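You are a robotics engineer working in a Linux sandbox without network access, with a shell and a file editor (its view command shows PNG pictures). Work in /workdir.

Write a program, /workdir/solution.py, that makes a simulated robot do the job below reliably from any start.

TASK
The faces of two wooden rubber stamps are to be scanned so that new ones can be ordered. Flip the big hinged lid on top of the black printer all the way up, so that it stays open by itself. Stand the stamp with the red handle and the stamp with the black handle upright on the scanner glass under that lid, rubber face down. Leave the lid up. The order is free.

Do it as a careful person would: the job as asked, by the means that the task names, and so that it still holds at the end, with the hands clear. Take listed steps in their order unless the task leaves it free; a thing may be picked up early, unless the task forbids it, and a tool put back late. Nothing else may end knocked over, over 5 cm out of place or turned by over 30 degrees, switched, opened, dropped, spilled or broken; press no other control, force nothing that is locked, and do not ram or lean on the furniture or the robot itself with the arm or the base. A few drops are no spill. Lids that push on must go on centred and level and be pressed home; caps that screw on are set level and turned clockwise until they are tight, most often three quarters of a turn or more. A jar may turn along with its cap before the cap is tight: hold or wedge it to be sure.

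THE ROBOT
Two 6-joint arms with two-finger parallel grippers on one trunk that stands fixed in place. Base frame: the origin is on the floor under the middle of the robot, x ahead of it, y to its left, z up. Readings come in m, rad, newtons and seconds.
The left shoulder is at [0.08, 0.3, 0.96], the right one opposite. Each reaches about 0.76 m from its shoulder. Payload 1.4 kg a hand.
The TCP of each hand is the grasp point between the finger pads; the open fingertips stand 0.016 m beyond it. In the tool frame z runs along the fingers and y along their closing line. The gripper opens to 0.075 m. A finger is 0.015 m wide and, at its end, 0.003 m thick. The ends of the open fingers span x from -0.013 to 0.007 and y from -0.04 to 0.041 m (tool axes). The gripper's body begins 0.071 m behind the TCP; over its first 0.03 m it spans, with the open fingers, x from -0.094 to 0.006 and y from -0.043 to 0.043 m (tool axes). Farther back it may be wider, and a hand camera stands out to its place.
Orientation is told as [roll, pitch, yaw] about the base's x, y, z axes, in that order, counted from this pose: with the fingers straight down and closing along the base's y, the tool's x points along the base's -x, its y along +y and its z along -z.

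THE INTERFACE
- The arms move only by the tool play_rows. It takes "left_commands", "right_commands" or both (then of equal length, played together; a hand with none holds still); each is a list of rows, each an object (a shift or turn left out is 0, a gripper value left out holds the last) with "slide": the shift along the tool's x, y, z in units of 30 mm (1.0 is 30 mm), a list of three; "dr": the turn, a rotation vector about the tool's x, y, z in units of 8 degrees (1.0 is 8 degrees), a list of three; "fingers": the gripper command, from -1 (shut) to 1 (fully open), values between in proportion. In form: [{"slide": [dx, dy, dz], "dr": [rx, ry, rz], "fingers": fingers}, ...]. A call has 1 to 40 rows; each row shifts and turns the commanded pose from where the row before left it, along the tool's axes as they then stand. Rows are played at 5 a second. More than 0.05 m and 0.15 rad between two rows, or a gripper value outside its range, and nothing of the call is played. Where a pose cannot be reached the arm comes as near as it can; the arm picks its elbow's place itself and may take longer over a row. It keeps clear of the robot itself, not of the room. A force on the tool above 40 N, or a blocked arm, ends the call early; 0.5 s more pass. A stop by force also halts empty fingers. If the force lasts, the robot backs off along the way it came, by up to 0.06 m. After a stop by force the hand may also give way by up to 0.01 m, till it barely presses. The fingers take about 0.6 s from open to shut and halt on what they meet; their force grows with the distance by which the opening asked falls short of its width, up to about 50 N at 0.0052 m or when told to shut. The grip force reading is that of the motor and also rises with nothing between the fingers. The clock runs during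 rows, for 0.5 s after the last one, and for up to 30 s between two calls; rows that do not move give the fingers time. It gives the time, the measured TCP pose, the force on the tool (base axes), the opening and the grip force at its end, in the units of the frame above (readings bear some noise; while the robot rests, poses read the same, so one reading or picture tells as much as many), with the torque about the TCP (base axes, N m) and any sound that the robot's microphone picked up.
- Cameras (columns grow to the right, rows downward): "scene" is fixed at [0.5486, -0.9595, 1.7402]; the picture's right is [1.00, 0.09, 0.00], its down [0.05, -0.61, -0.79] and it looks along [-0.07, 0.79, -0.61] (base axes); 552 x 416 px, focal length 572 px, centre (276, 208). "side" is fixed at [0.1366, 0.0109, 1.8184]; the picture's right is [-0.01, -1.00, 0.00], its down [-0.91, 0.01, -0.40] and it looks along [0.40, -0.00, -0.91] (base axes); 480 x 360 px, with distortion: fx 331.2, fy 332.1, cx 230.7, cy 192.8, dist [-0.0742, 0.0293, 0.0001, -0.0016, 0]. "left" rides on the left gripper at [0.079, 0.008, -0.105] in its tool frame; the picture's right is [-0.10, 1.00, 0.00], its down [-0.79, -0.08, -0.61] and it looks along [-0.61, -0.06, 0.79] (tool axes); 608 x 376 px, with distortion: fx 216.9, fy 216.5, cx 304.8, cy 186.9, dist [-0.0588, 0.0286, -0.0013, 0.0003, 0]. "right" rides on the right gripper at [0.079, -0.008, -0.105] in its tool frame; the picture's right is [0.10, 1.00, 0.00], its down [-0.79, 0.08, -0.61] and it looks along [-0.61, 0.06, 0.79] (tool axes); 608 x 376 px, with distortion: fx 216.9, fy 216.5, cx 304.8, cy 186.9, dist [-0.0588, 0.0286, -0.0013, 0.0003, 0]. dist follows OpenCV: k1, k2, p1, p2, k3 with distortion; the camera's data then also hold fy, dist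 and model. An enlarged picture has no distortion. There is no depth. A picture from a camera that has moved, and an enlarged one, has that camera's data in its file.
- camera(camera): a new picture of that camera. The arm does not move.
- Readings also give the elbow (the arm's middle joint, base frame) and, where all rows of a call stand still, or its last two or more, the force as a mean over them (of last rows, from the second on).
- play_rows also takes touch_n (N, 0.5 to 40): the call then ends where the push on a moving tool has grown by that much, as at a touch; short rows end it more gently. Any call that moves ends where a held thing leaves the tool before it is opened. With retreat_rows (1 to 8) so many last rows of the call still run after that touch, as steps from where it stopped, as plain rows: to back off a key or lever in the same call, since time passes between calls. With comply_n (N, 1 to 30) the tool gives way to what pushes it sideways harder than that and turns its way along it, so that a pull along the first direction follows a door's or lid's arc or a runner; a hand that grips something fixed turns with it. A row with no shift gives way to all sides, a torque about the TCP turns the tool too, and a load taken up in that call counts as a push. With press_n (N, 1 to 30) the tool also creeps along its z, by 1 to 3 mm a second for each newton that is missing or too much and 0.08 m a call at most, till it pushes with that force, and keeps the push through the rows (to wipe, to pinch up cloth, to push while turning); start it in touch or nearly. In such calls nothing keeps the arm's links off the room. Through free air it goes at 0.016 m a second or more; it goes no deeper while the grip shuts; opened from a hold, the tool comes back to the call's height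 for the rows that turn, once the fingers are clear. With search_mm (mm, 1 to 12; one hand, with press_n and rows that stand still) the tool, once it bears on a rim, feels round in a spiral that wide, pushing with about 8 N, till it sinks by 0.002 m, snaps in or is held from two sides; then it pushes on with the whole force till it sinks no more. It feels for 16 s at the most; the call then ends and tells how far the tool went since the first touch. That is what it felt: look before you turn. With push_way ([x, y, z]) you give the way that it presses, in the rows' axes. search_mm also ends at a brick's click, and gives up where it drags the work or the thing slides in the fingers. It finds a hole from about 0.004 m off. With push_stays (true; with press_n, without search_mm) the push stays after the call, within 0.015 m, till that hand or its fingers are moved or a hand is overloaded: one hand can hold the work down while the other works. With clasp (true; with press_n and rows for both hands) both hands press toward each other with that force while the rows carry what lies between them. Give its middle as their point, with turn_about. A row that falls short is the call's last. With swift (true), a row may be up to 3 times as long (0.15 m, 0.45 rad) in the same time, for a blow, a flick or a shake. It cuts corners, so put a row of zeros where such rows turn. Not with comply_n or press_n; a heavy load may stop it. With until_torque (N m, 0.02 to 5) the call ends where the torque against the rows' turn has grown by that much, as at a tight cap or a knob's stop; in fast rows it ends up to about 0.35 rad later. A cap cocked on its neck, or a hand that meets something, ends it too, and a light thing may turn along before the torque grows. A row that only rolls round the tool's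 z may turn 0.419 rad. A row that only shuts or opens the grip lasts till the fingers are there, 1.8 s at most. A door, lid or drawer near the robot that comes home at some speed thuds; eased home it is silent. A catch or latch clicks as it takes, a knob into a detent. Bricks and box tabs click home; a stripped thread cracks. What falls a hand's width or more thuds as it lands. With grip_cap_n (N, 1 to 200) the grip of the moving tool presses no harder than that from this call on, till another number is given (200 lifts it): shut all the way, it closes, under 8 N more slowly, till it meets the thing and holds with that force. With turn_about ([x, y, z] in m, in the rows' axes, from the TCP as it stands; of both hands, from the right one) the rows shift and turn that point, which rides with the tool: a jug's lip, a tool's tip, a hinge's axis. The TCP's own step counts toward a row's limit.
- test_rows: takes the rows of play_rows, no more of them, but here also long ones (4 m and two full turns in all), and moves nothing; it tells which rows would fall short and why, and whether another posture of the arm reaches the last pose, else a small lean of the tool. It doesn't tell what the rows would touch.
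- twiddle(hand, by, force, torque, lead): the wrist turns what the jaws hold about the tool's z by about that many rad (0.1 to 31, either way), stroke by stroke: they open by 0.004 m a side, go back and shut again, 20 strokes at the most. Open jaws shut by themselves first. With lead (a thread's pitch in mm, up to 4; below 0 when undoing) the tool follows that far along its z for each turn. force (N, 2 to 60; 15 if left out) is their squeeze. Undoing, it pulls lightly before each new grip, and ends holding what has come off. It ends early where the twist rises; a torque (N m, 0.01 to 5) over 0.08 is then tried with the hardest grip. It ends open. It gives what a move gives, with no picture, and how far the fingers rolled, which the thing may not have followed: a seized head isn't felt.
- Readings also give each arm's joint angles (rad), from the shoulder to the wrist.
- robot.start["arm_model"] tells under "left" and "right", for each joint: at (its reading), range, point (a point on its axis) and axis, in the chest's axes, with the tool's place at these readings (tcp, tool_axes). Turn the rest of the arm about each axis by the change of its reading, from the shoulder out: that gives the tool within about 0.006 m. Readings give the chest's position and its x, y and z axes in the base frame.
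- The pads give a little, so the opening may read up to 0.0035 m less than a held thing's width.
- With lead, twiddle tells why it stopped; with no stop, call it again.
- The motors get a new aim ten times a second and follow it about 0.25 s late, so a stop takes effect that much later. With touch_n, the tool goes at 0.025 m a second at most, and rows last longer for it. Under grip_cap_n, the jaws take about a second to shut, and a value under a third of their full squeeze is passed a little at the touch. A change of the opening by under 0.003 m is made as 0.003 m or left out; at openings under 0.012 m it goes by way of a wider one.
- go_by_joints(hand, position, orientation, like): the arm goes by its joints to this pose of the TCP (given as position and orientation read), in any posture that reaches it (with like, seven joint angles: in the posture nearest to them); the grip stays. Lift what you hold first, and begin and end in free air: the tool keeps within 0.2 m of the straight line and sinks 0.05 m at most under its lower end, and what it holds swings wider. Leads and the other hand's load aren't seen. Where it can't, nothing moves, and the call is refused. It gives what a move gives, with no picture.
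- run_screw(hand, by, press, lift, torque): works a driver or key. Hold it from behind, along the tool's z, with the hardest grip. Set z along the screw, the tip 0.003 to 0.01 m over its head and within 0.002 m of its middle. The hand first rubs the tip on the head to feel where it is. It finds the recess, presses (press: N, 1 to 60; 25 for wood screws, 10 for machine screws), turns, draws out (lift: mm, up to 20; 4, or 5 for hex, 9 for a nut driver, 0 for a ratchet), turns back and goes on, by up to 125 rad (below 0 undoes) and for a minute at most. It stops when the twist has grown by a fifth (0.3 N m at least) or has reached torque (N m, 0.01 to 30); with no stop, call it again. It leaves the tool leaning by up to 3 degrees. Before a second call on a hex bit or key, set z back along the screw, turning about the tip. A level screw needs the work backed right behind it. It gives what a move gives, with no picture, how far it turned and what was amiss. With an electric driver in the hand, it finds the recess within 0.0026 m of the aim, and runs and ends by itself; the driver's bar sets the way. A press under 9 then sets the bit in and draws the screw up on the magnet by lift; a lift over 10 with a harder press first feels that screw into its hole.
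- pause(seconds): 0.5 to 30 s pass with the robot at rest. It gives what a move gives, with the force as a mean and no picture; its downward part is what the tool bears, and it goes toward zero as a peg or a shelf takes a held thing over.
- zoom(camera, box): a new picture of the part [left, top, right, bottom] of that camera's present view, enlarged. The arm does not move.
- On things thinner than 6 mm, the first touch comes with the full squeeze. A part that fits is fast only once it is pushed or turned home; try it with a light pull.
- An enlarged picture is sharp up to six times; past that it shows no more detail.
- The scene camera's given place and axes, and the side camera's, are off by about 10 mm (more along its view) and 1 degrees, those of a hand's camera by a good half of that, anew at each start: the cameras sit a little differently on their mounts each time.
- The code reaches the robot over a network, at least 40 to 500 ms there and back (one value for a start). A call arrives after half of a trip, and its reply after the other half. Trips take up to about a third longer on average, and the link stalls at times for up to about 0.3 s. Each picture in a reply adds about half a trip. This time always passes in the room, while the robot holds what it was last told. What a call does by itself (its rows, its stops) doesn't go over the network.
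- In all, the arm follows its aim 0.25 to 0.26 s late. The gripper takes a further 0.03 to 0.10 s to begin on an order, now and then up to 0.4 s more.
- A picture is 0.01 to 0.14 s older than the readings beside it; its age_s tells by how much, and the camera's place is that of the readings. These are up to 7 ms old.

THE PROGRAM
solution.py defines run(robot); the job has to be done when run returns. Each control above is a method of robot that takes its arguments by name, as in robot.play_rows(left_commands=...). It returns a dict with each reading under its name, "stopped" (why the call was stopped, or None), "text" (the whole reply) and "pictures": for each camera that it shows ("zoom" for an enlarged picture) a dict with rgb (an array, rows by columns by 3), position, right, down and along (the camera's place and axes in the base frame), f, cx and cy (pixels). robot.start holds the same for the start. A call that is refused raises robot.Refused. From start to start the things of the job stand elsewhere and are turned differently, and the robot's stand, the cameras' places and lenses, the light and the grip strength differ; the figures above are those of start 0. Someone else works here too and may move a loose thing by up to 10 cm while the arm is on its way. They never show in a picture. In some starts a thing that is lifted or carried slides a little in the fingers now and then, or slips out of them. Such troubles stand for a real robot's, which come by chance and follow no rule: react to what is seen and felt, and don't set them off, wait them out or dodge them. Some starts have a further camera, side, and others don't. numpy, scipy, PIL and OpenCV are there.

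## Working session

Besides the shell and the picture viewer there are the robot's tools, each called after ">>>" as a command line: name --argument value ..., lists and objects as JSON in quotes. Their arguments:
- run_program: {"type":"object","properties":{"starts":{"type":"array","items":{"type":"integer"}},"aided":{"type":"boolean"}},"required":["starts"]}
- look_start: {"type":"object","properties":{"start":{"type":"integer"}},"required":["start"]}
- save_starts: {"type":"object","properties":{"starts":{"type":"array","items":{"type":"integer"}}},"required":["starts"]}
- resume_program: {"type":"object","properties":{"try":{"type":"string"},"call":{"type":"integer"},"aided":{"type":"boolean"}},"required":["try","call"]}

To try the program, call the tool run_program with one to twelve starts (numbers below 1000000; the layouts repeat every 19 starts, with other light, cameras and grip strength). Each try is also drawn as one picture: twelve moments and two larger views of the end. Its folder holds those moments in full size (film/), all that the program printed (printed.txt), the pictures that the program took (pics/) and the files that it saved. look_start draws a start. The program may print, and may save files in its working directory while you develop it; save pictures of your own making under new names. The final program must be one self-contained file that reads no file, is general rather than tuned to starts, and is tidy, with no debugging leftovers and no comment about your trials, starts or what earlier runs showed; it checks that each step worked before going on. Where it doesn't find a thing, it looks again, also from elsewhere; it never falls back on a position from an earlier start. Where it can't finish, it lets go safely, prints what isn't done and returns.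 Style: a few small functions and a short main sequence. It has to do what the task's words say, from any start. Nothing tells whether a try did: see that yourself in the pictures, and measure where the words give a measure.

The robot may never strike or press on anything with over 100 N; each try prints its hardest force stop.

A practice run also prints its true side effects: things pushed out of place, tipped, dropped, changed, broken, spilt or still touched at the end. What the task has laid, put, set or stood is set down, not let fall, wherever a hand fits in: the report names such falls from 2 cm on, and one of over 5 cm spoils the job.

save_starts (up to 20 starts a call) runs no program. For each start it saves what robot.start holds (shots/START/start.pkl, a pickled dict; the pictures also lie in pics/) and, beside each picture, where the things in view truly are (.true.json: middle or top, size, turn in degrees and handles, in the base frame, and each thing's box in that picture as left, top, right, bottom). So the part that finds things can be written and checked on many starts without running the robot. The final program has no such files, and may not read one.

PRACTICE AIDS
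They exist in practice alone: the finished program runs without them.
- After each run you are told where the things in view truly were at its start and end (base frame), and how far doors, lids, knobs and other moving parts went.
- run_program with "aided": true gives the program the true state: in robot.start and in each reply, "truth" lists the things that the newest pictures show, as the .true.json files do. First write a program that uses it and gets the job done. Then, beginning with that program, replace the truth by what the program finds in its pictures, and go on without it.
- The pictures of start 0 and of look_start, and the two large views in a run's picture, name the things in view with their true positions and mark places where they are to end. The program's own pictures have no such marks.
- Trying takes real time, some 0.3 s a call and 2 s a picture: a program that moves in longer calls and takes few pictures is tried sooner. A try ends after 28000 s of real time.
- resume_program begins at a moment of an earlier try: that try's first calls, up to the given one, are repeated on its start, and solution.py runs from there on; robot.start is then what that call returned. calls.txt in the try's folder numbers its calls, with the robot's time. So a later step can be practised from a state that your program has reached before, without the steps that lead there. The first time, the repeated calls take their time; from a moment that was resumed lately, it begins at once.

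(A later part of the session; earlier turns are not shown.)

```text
truly, at the start (base frame, m): scanner lid middle [0.664, -0.12, 0.855], turned to -0.0 degrees (shut 0.0, open 88.0); paid stamp middle [0.402, 0.121, 0.754], turned -138.0 degrees; scanner glass top [0.663, -0.12, 0.842], turned -90.0 degrees; true copy stamp middle [0.499, 0.304, 0.754], turned -42.0 degrees; printer power key middle [0.561, -0.304, 0.864], slid to -0.0 (shut 0.0, open 0.002); printer copy key middle [0.587, -0.304, 0.864], slid to -0.0 (shut 0.0, open 0.002); printer test page key middle [0.613, -0.304, 0.864], slid to -0.0 (shut 0.0, open 0.002); printer output flap middle [0.535, -0.152, 0.787], turned to 0.0 degrees (shut 0.0, open 88.0); paper slip middle [0.424, -0.145, 0.72], its own corners [[0.415, -0.195, 0.72], [0.474, -0.13, 0.72], [0.434, -0.094, 0.72], [0.375, -0.159, 0.72]], 100% lying open; printer head cleaning key middle [0.639, -0.304, 0.864], slid to -0.0 (shut 0.0, open 0.002); handwritten note middle [0.545, -0.454, 0.75], its own corners [[0.452, -0.502, 0.75], [0.626, -0.521, 0.75], [0.638, -0.406, 0.75], [0.464, -0.388, 0.75]], 100% lying open; paper cassette middle [0.609, -0.152, 0.734], slid to 0.0 (shut 0.0, open 0.165); wad of copy paper middle [0.623, -0.152, 0.733], turned -90.0 degrees; power strip switch middle [0.667, -0.481, 0.783], turned to 12.0 degrees (shut -12.0, open 12.0); usb lead middle [0.544, -0.593, 0.768]; printer middle [0.681, -0.152, 0.794], turned -90.0 degrees
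truly, at the end (base frame, m): scanner lid middle [0.784, -0.12, 0.987], turned to 88.0 degrees (shut 0.0, open 88.0); paid stamp middle [0.656, -0.04, 0.876], turned -138.0 degrees; scanner glass top [0.669, -0.117, 0.842], turned -91.0 degrees; true copy stamp middle [0.621, -0.098, 0.876], turned -77.0 degrees; printer power key middle [0.563, -0.299, 0.864], slid to -0.0 (shut 0.0, open 0.002); printer copy key middle [0.589, -0.299, 0.864], slid to -0.0 (shut 0.0, open 0.002); printer test page key middle [0.615, -0.3, 0.864], slid to -0.0 (shut 0.0, open 0.002); printer head cleaning key middle [0.641, -0.301, 0.864], slid to -0.0 (shut 0.0, open 0.002); printer output flap middle [0.541, -0.146, 0.787], turned to 0.0 degrees (shut 0.0, open 88.0); handwritten note middle [0.545, -0.454, 0.75], its own corners [[0.452, -0.502, 0.75], [0.626, -0.521, 0.75], [0.638, -0.406, 0.75], [0.464, -0.388, 0.75]], 100% lying open; paper slip middle [0.424, -0.145, 0.72], its own corners [[0.415, -0.195, 0.72], [0.474, -0.13, 0.72], [0.434, -0.094, 0.72], [0.375, -0.159, 0.72]], 100% lying open; usb lead middle [0.544, -0.593, 0.768]; power strip switch middle [0.667, -0.481, 0.783], turned to 12.0 degrees (shut -12.0, open 12.0); paper cassette middle [0.615, -0.148, 0.734], slid to 0.0 (shut 0.0, open 0.165); wad of copy paper middle [0.629, -0.148, 0.733], turned -91.0 degrees; printer plug middle [0.711, -0.471, 0.784], turned 12.0 degrees
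truly, parts that move: scanner lid turns from 0 (shut) to 88 (open) degrees: -0 at the start, -0 to 88 on the way, 88 at the end; printer power key slides from 0 (shut) to 2 (open) mm: -0 at the start, -0 to -0 on the way, -0 at the end; printer copy key slides from 0 (shut) to 2 (open) mm: -0 at the start, -0 to -0 on the way, -0 at the end; printer test page key slides from 0 (shut) to 2 (open) mm: -0 at the start, -0 to -0 on the way, -0 at the end; printer output flap turns from 0 (shut) to 88 (open) degrees: 0 at the start, 0 to 0 on the way, 0 at the end; printer head cleaning key slides from 0 (shut) to 2 (open) mm: -0 at the start, -0 to -0 on the way, -0 at the end; paper cassette slides from 0 (shut) to 165 (open) mm: 0 at the start, 0 to 0 on the way, 0 at the end; power strip switch turns from -12 (shut) to 12 (open) degrees: 12 at the start, 12 to 12 on the way, 12 at the end

start 6019: the program ran to its end; ended at 194 s after 151 calls; force stops 0; side effects: none; picture: runs/067_start6019/film.png
truly, at the start (base frame, m): scanner lid middle [0.664, -0.12, 0.855], turned to -0.0 degrees (shut 0.0, open 88.0); paid stamp middle [0.545, 0.116, 0.754], turned 64.0 degrees; scanner glass top [0.663, -0.12, 0.842], turned -90.0 degrees; true copy stamp middle [0.523, 0.315, 0.754], turned -29.0 degrees; printer power key middle [0.561, -0.304, 0.864], slid to -0.0 (shut 0.0, open 0.002); printer copy key middle [0.587, -0.304, 0.864], slid to -0.0 (shut 0.0, open 0.002); printer test page key middle [0.613, -0.304, 0.864], slid to -0.0 (shut 0.0, open 0.002); printer output flap middle [0.535, -0.152, 0.787], turned to 0.0 degrees (shut 0.0, open 88.0); paper slip middle [0.424, -0.145, 0.72], its own corners [[0.415, -0.195, 0.72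], [0.474, -0.13, 0.72], [0.434, -0.094, 0.72], [0.375, -0.159, 0.72]], 100% lying open; printer head cleaning key middle [0.639, -0.304, 0.864], slid to -0.0 (shut 0.0, open 0.002); handwritten note middle [0.545, -0.454, 0.75], its own corners [[0.452, -0.502, 0.75], [0.626, -0.521, 0.75], [0.638, -0.406, 0.75], [0.464, -0.388, 0.75]], 100% lying open; paper cassette middle [0.609, -0.152, 0.734], slid to 0.0 (shut 0.0, open 0.165); wad of copy paper middle [0.623, -0.152, 0.733], turned -90.0 degrees; power strip switch middle [0.667, -0.481, 0.783], turned to 12.0 degrees (shut -12.0, open 12.0); usb lead middle [0.544, -0.593, 0.768]; printer middle [0.681, -0.152, 0.794], turned -90.0 degrees
truly, at the end (base frame, m): scanner lid middle [0.779, -0.119, 0.987], turned to 88.0 degrees (shut 0.0, open 88.0); paid stamp middle [0.653, -0.046, 0.876], turned 54.0 degrees; scanner glass top [0.664, -0.12, 0.842], turned -90.0 degrees; true copy stamp middle [0.61, -0.102, 0.876], turned -63.0 degrees; printer power key middle [0.562, -0.304, 0.864], slid to -0.0 (shut 0.0, open 0.002); printer copy key middle [0.588, -0.304, 0.864], slid to -0.0 (shut 0.0, open 0.002); printer test page key middle [0.614, -0.304, 0.864], slid to -0.0 (shut 0.0, open 0.002); printer head cleaning key middle [0.64, -0.304, 0.864], slid to -0.0 (shut 0.0, open 0.002); printer output flap middle [0.536, -0.152, 0.787], turned to 0.0 degrees (shut 0.0, open 88.0); handwritten note middle [0.545, -0.454, 0.75], its own corners [[0.452, -0.502, 0.75], [0.626, -0.521, 0.75], [0.638, -0.406, 0.75], [0.464, -0.388, 0.75]], 100% lying open; paper slip middle [0.424, -0.145, 0.72], its own corners [[0.415, -0.195, 0.72], [0.474, -0.13, 0.72], [0.434, -0.094, 0.72], [0.375, -0.159, 0.72]], 100%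 lying open; paper cassette middle [0.61, -0.152, 0.734], slid to 0.0 (shut 0.0, open 0.165); usb lead middle [0.544, -0.593, 0.768]; power strip switch middle [0.667, -0.481, 0.783], turned to 12.0 degrees (shut -12.0, open 12.0); wad of copy paper middle [0.624, -0.152, 0.733], turned -90.0 degrees; printer middle [0.682, -0.152, 0.794], turned -90.0 degrees
truly, parts that move: scanner lid turns from 0 (shut) to 88 (open) degrees: -0 at the start, -0 to 88 on the way, 88 at the end; printer power key slides from 0 (shut) to 2 (open) mm: -0 at the start, -0 to -0 on the way, -0 at the end; printer copy key slides from 0 (shut) to 2 (open) mm: -0 at the start, -0 to -0 on the way, -0 at the end; printer test page key slides from 0 (shut) to 2 (open) mm: -0 at the start, -0 to -0 on the way, -0 at the end; printer output flap turns from 0 (shut) to 88 (open) degrees: 0 at the start, 0 to 0 on the way, 0 at the end; printer head cleaning key slides from 0 (shut) to 2 (open) mm: -0 at the start, -0 to -0 on the way, -0 at the end; paper cassette slides from 0 (shut) to 165 (open) mm: 0 at the start, 0 to 0 on the way, 0 at the end; power strip switch turns from -12 (shut) to 12 (open) degrees: 12 at the start, 12 to 12 on the way, 12 at the end

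start 6021: the program ran to its end; ended at 200 s after 135 calls; force stops 0; side effects: none; picture: runs/067_start6021/film.png
truly, at the start (base frame, m): scanner lid middle [0.714, -0.02, 0.855], turned to -0.0 degrees (shut 0.0, open 88.0); paid stamp middle [0.449, 0.249, 0.754], turned -60.0 degrees; scanner glass top [0.713, -0.02, 0.842], turned -90.0 degrees; true copy stamp middle [0.611, 0.412, 0.754], turned -62.0 degrees; printer power key middle [0.611, -0.204, 0.864], slid to -0.0 (shut 0.0, open 0.002); handwritten note middle [0.595, -0.354, 0.75], its own corners [[0.502, -0.402, 0.75], [0.676, -0.421, 0.75], [0.688, -0.306, 0.75], [0.514, -0.288, 0.75]], 100% lying open; printer copy key middle [0.637, -0.204, 0.864], slid to -0.0 (shut 0.0, open 0.002); printer test page key middle [0.663, -0.204, 0.864], slid to -0.0 (shut 0.0, open 0.002); usb lead middle [0.594, -0.493, 0.768]; printer head cleaning key middle [0.689, -0.204, 0.864], slid to -0.0 (shut 0.0, open 0.002); paper slip middle [0.474, -0.045, 0.72], its own corners [[0.465, -0.095, 0.72], [0.524, -0.03, 0.72], [0.484, 0.006, 0.72], [0.425, -0.059, 0.72]], 100% lying open; calculator zero key middle [0.511, -0.587, 0.781], slid to -0.0 (shut 0.0, open 0.002); printer output flap middle [0.585, -0.052, 0.787], turned to 0.0 degrees (shut 0.0, open 88.0); calculator point key middle [0.53, -0.59, 0.781], slid to -0.0 (shut 0.0, open 0.002); calculator double zero key middle [0.507, -0.607, 0.781], slid to -0.0 (shut 0.0, open 0.002); power strip switch middle [0.717, -0.381, 0.783], turned to 12.0 degrees (shut -12.0, open 12.0)
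truly, at the end (base frame, m): scanner lid middle [0.831, -0.019, 0.987], turned to 88.0 degrees (shut 0.0, open 88.0); paid stamp middle [0.671, 0.003, 0.876], turned -79.0 degrees; scanner glass top [0.716, -0.021, 0.842], turned -89.0 degrees; true copy stamp middle [0.701, 0.061, 0.876], turned -95.0 degrees; printer power key middle [0.616, -0.206, 0.864], slid to -0.0 (shut 0.0, open 0.002); printer copy key middle [0.642, -0.205, 0.864], slid to -0.0 (shut 0.0, open 0.002); handwritten note middle [0.595, -0.354, 0.75], its own corners [[0.502, -0.402, 0.75], [0.676, -0.421, 0.75], [0.688, -0.306, 0.75], [0.514, -0.288, 0.75]], 100% lying open; printer test page key middle [0.668, -0.205, 0.864], slid to -0.0 (shut 0.0, open 0.002); usb lead middle [0.594, -0.493, 0.768]; printer head cleaning key middle [0.694, -0.205, 0.864], slid to -0.0 (shut 0.0, open 0.002); calculator zero key middle [0.511, -0.587, 0.781], slid to -0.0 (shut 0.0, open 0.002); calculator point key middle [0.53, -0.59, 0.781], slid to -0.0 (shut 0.0, open 0.002); calculator double zero key middle [0.507, -0.607, 0.781], slid to -0.0 (shut 0.0, open 0.002); calculator all clear key middle [0.549, -0.594, 0.781], slid to -0.0 (shut 0.0, open 0.002); calculator one key middle [0.526, -0.611, 0.781], slid to -0.0 (shut 0.0, open 0.002); printer output flap middle [0.589, -0.054, 0.787], turned to 0.0 degrees (shut 0.0, open 88.0)
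truly, parts that move: scanner lid turns from 0 (shut) to 88 (open) degrees: -0 at the start, -0 to 88 on the way, 88 at the end; printer power key slides from 0 (shut) to 2 (open) mm: -0 at the start, -0 to -0 on the way, -0 at the end; printer copy key slides from 0 (shut) to 2 (open) mm: -0 at the start, -0 to -0 on the way, -0 at the end; printer test page key slides from 0 (shut) to 2 (open) mm: -0 at the start, -0 to -0 on the way, -0 at the end; printer head cleaning key slides from 0 (shut) to 2 (open) mm: -0 at the start, -0 to -0 on the way, -0 at the end; calculator zero key slides from 0 (shut) to 2 (open) mm: -0 at the start, -0 to -0 on the way, -0 at the end; printer output flap turns from 0 (shut) to 88 (open) degrees: 0 at the start, 0 to 0 on the way, 0 at the end; calculator point key slides from 0 (shut) to 2 (open) mm: -0 at the start, -0 to -0 on the way, -0 at the end

start 6022: the program ran to its end; ended at 244 s after 158 calls; force stops 0; side effects: none; picture: runs/067_start6022/film.png
truly, at the start (base frame, m): scanner lid middle [0.714, -0.07, 0.855], turned to -0.0 degrees (shut 0.0, open 88.0); paid stamp middle [0.399, 0.13, 0.754], turned 163.0 degrees; scanner glass top [0.713, -0.07, 0.842], turned -90.0 degrees; true copy stamp middle [0.473, 0.164, 0.754], turned 128.0 degrees; printer power key middle [0.611, -0.254, 0.864], slid to -0.0 (shut 0.0, open 0.002); printer copy key middle [0.637, -0.254, 0.864], slid to -0.0 (shut 0.0, open 0.002); handwritten note middle [0.595, -0.404, 0.75], its own corners [[0.502, -0.452, 0.75], [0.676, -0.471, 0.75], [0.688, -0.356, 0.75], [0.514, -0.338, 0.75]], 100% lying open; printer test page key middle [0.663, -0.254, 0.864], slid to -0.0 (shut 0.0, open 0.002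); paper slip middle [0.474, -0.095, 0.72], its own corners [[0.465, -0.145, 0.72], [0.524, -0.08, 0.72], [0.484, -0.044, 0.72], [0.425, -0.109, 0.72]], 100% lying open; printer output flap middle [0.585, -0.102, 0.787], turned to 0.0 degrees (shut 0.0, open 88.0); printer head cleaning key middle [0.689, -0.254, 0.864], slid to -0.0 (shut 0.0, open 0.002); usb lead middle [0.594, -0.543, 0.768]; power strip switch middle [0.717, -0.431, 0.783], turned to 12.0 degrees (shut -12.0, open 12.0); paper cassette middle [0.659, -0.102, 0.734], slid to 0.0 (shut 0.0, open 0.165); calculator zero key middle [0.511, -0.637, 0.781], slid to -0.0 (shut 0.0, open 0.002); wad of copy paper middle [0.673, -0.102, 0.733], turned -90.0 degrees
truly, at the end (base frame, m): scanner lid middle [0.833, -0.069, 0.987], turned to 88.0 degrees (shut 0.0, open 88.0); paid stamp middle [0.664, -0.042, 0.876], turned -177.0 degrees; scanner glass top [0.718, -0.07, 0.842], turned -90.0 degrees; true copy stamp middle [0.697, 0.024, 0.876], turned 123.0 degrees; printer power key middle [0.617, -0.255, 0.864], slid to -0.0 (shut 0.0, open 0.002); printer copy key middle [0.643, -0.255, 0.864], slid to -0.0 (shut 0.0, open 0.002); printer test page key middle [0.669, -0.254, 0.864], slid to -0.0 (shut 0.0, open 0.002); handwritten note middle [0.595, -0.404, 0.75], its own corners [[0.502, -0.452, 0.75], [0.676, -0.471, 0.75], [0.688, -0.356, 0.75], [0.514, -0.338, 0.75]], 100% lying open; printer head cleaning key middle [0.695, -0.254, 0.864], slid to -0.0 (shut 0.0, open 0.002); printer output flap middle [0.591, -0.103, 0.787], turned to 0.0 degrees (shut 0.0, open 88.0); paper slip middle [0.474, -0.095, 0.72], its own corners [[0.465, -0.145, 0.72], [0.524, -0.08, 0.72], [0.484, -0.044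, 0.72], [0.425, -0.109, 0.72]], 100% lying open; usb lead middle [0.594, -0.543, 0.768]; calculator zero key middle [0.511, -0.637, 0.781], slid to -0.0 (shut 0.0, open 0.002); calculator point key middle [0.53, -0.64, 0.781], slid to -0.0 (shut 0.0, open 0.002); power strip switch middle [0.717, -0.431, 0.783], turned to 12.0 degrees (shut -12.0, open 12.0); calculator double zero key middle [0.507, -0.657, 0.781], slid to -0.0 (shut 0.0, open 0.002)
truly, parts that move: scanner lid turns from 0 (shut) to 88 (open) degrees: -0 at the start, -0 to 88 on the way, 88 at the end; printer power key slides from 0 (shut) to 2 (open) mm: -0 at the start, -0 to -0 on the way, -0 at the end; printer copy key slides from 0 (shut) to 2 (open) mm: -0 at the start, -0 to -0 on the way, -0 at the end; printer test page key slides from 0 (shut) to 2 (open) mm: -0 at the start, -0 to -0 on the way, -0 at the end; printer output flap turns from 0 (shut) to 88 (open) degrees: 0 at the start, 0 to 0 on the way, 0 at the end; printer head cleaning key slides from 0 (shut) to 2 (open) mm: -0 at the start, -0 to -0 on the way, -0 at the end; power strip switch turns from -12 (shut) to 12 (open) degrees: 12 at the start, 12 to 12 on the way, 12 at the end; paper cassette slides from 0 (shut) to 165 (open) mm: 0 at the start, 0 to 0 on the way, 0 at the end
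```

```bash
cd /workdir && cmp solution.py dev/main_v13.py && echo same && python -m py_compile solution.py && wc -l solution.py && grep -nE "open\(|truth|pickle|np\.load|imwrite|imread" solution.py; grep -n "#" solution.py | head -40; ls runs | tail -14; ls runs/067_start6012
```

```text
same
777 solution.py
17:DESK, GLASS, LID = 0.72, 0.842, 0.864  # heights of the three surfaces
19:# The printer's frame has its origin in the middle of the shut lid's top front edge.
25:# A stamp's wooden block, and how far its knob's ridge and its rubber face lie from the block's middle.
27:HANDLE = [(0.0066, 0.0057), (0.03, 0.0046), (TO_KNOB, 0.0121), (0.0565, 0.0073)]  # heights and radii
29:# In the tool's frame: joint springs, the pads' middle, and balls (x, y, z, radius) around the low parts.
33:GRASP_TILT = 63  # at more tilt than this the camera would meet the desk
34:SEEKING, LIFTING = (-18, 65, -87), (-18, 80, -87)  # heading, tilt and roll of the hand at the lid
46:# ---------------------------------------------------------------- geometry
95:# ---------------------------------------------------------------- the arms
226:# ---------------------------------------------------------------- seeing
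520:# ---------------------------------------------------------------- the lid
602:    if not arm.move(clear, aim(*LIFTING), step=0.015):  # a call ends early where the lid leaves the finger
638:# ---------------------------------------------------------------- the stamps
066_start4011
066_start4017
067_start6004
067_start6005
067_start6007
067_start6009
067_start6010
067_start6012
067_start6013
067_start6014
067_start6017
067_start6019
067_start6021
067_start6022
calls.txt
film
film.png
pics
printed.txt
solution.py
```

View /workdir/runs/067_start6012/film.png

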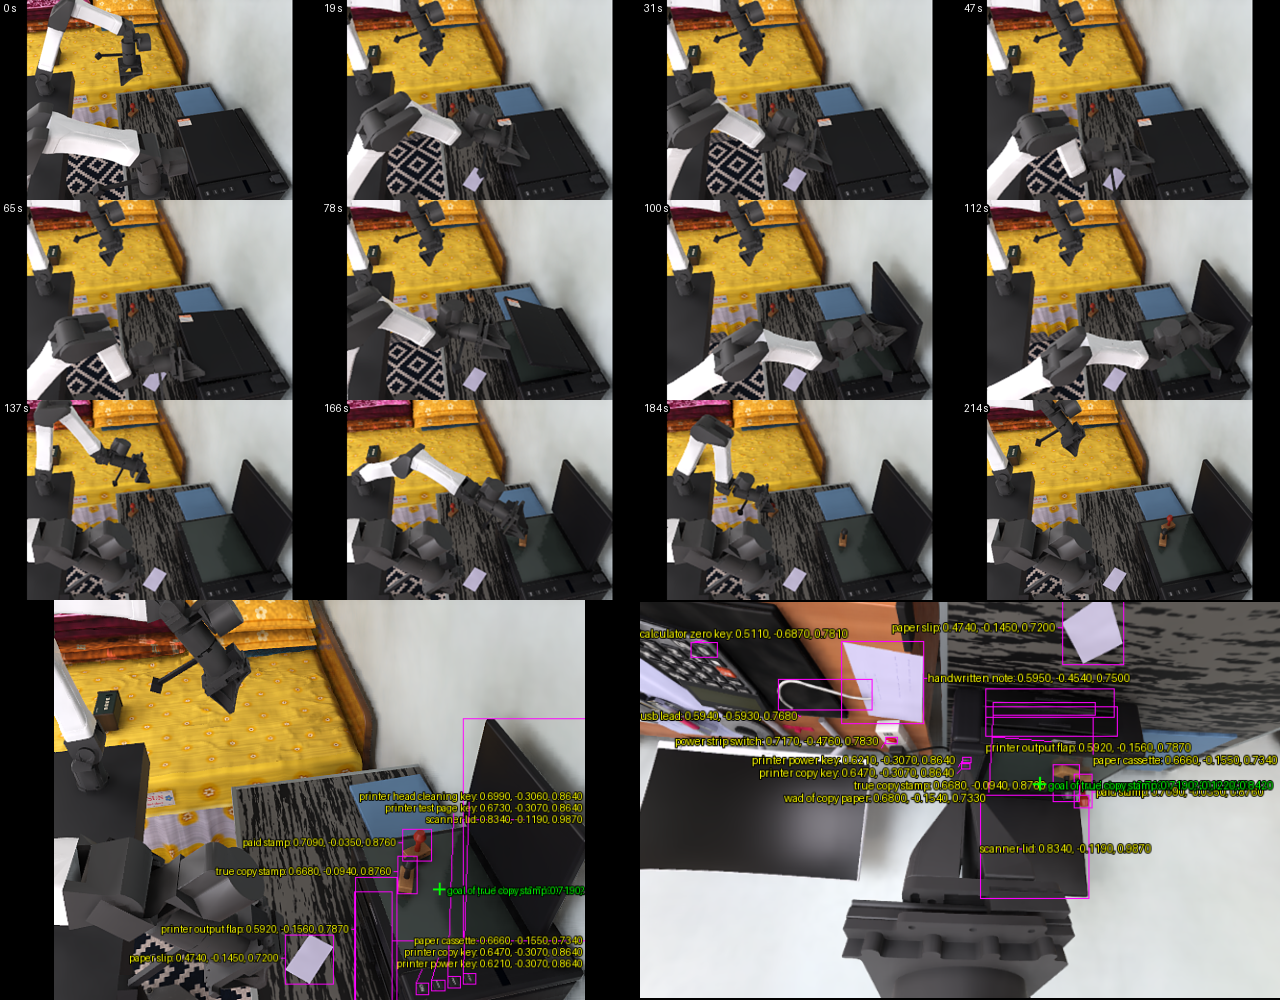

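```bash
cd /workdir && cmp solution.py runs/067_start6012/solution.py && echo same-as-run; cat runs/067_start6012/printed.txt; wc -l runs/067_start6012/calls.txt; grep -niE "force|stop|block" runs/067_start6012/calls.txt | cut -c1-220 | head -20; echo ...; sed -n 1,400p runs/067_start6012/calls.txt | cut -c1-140 | awk 'NR%6==1' | head -50
```

```text
same-as-run
157 runs/067_start6012/calls.txt
...
1 2.6 s play_rows
7 7.8 s zoom
13 22.9 s play_rows
19 29.6 s play_rows
25 35.7 s play_rows
31 46.0 s play_rows
37 55.4 s play_rows
43 67.2 s play_rows
49 75.5 s play_rows
55 85.3 s play_rows
61 99.8 s play_rows
67 106.8 s play_rows
73 113.3 s play_rows
79 122.1 s play_rows
85 128.9 s camera
91 134.2 s play_rows
97 138.5 s zoom
103 144.7 s play_rows
109 151.6 s play_rows
115 164.0 s play_rows
121 171.4 s camera
127 175.3 s zoom
133 181.1 s camera
139 185.9 s play_rows
145 197.3 s camera
151 207.5 s play_rows
157 213.9 s play_rows
```

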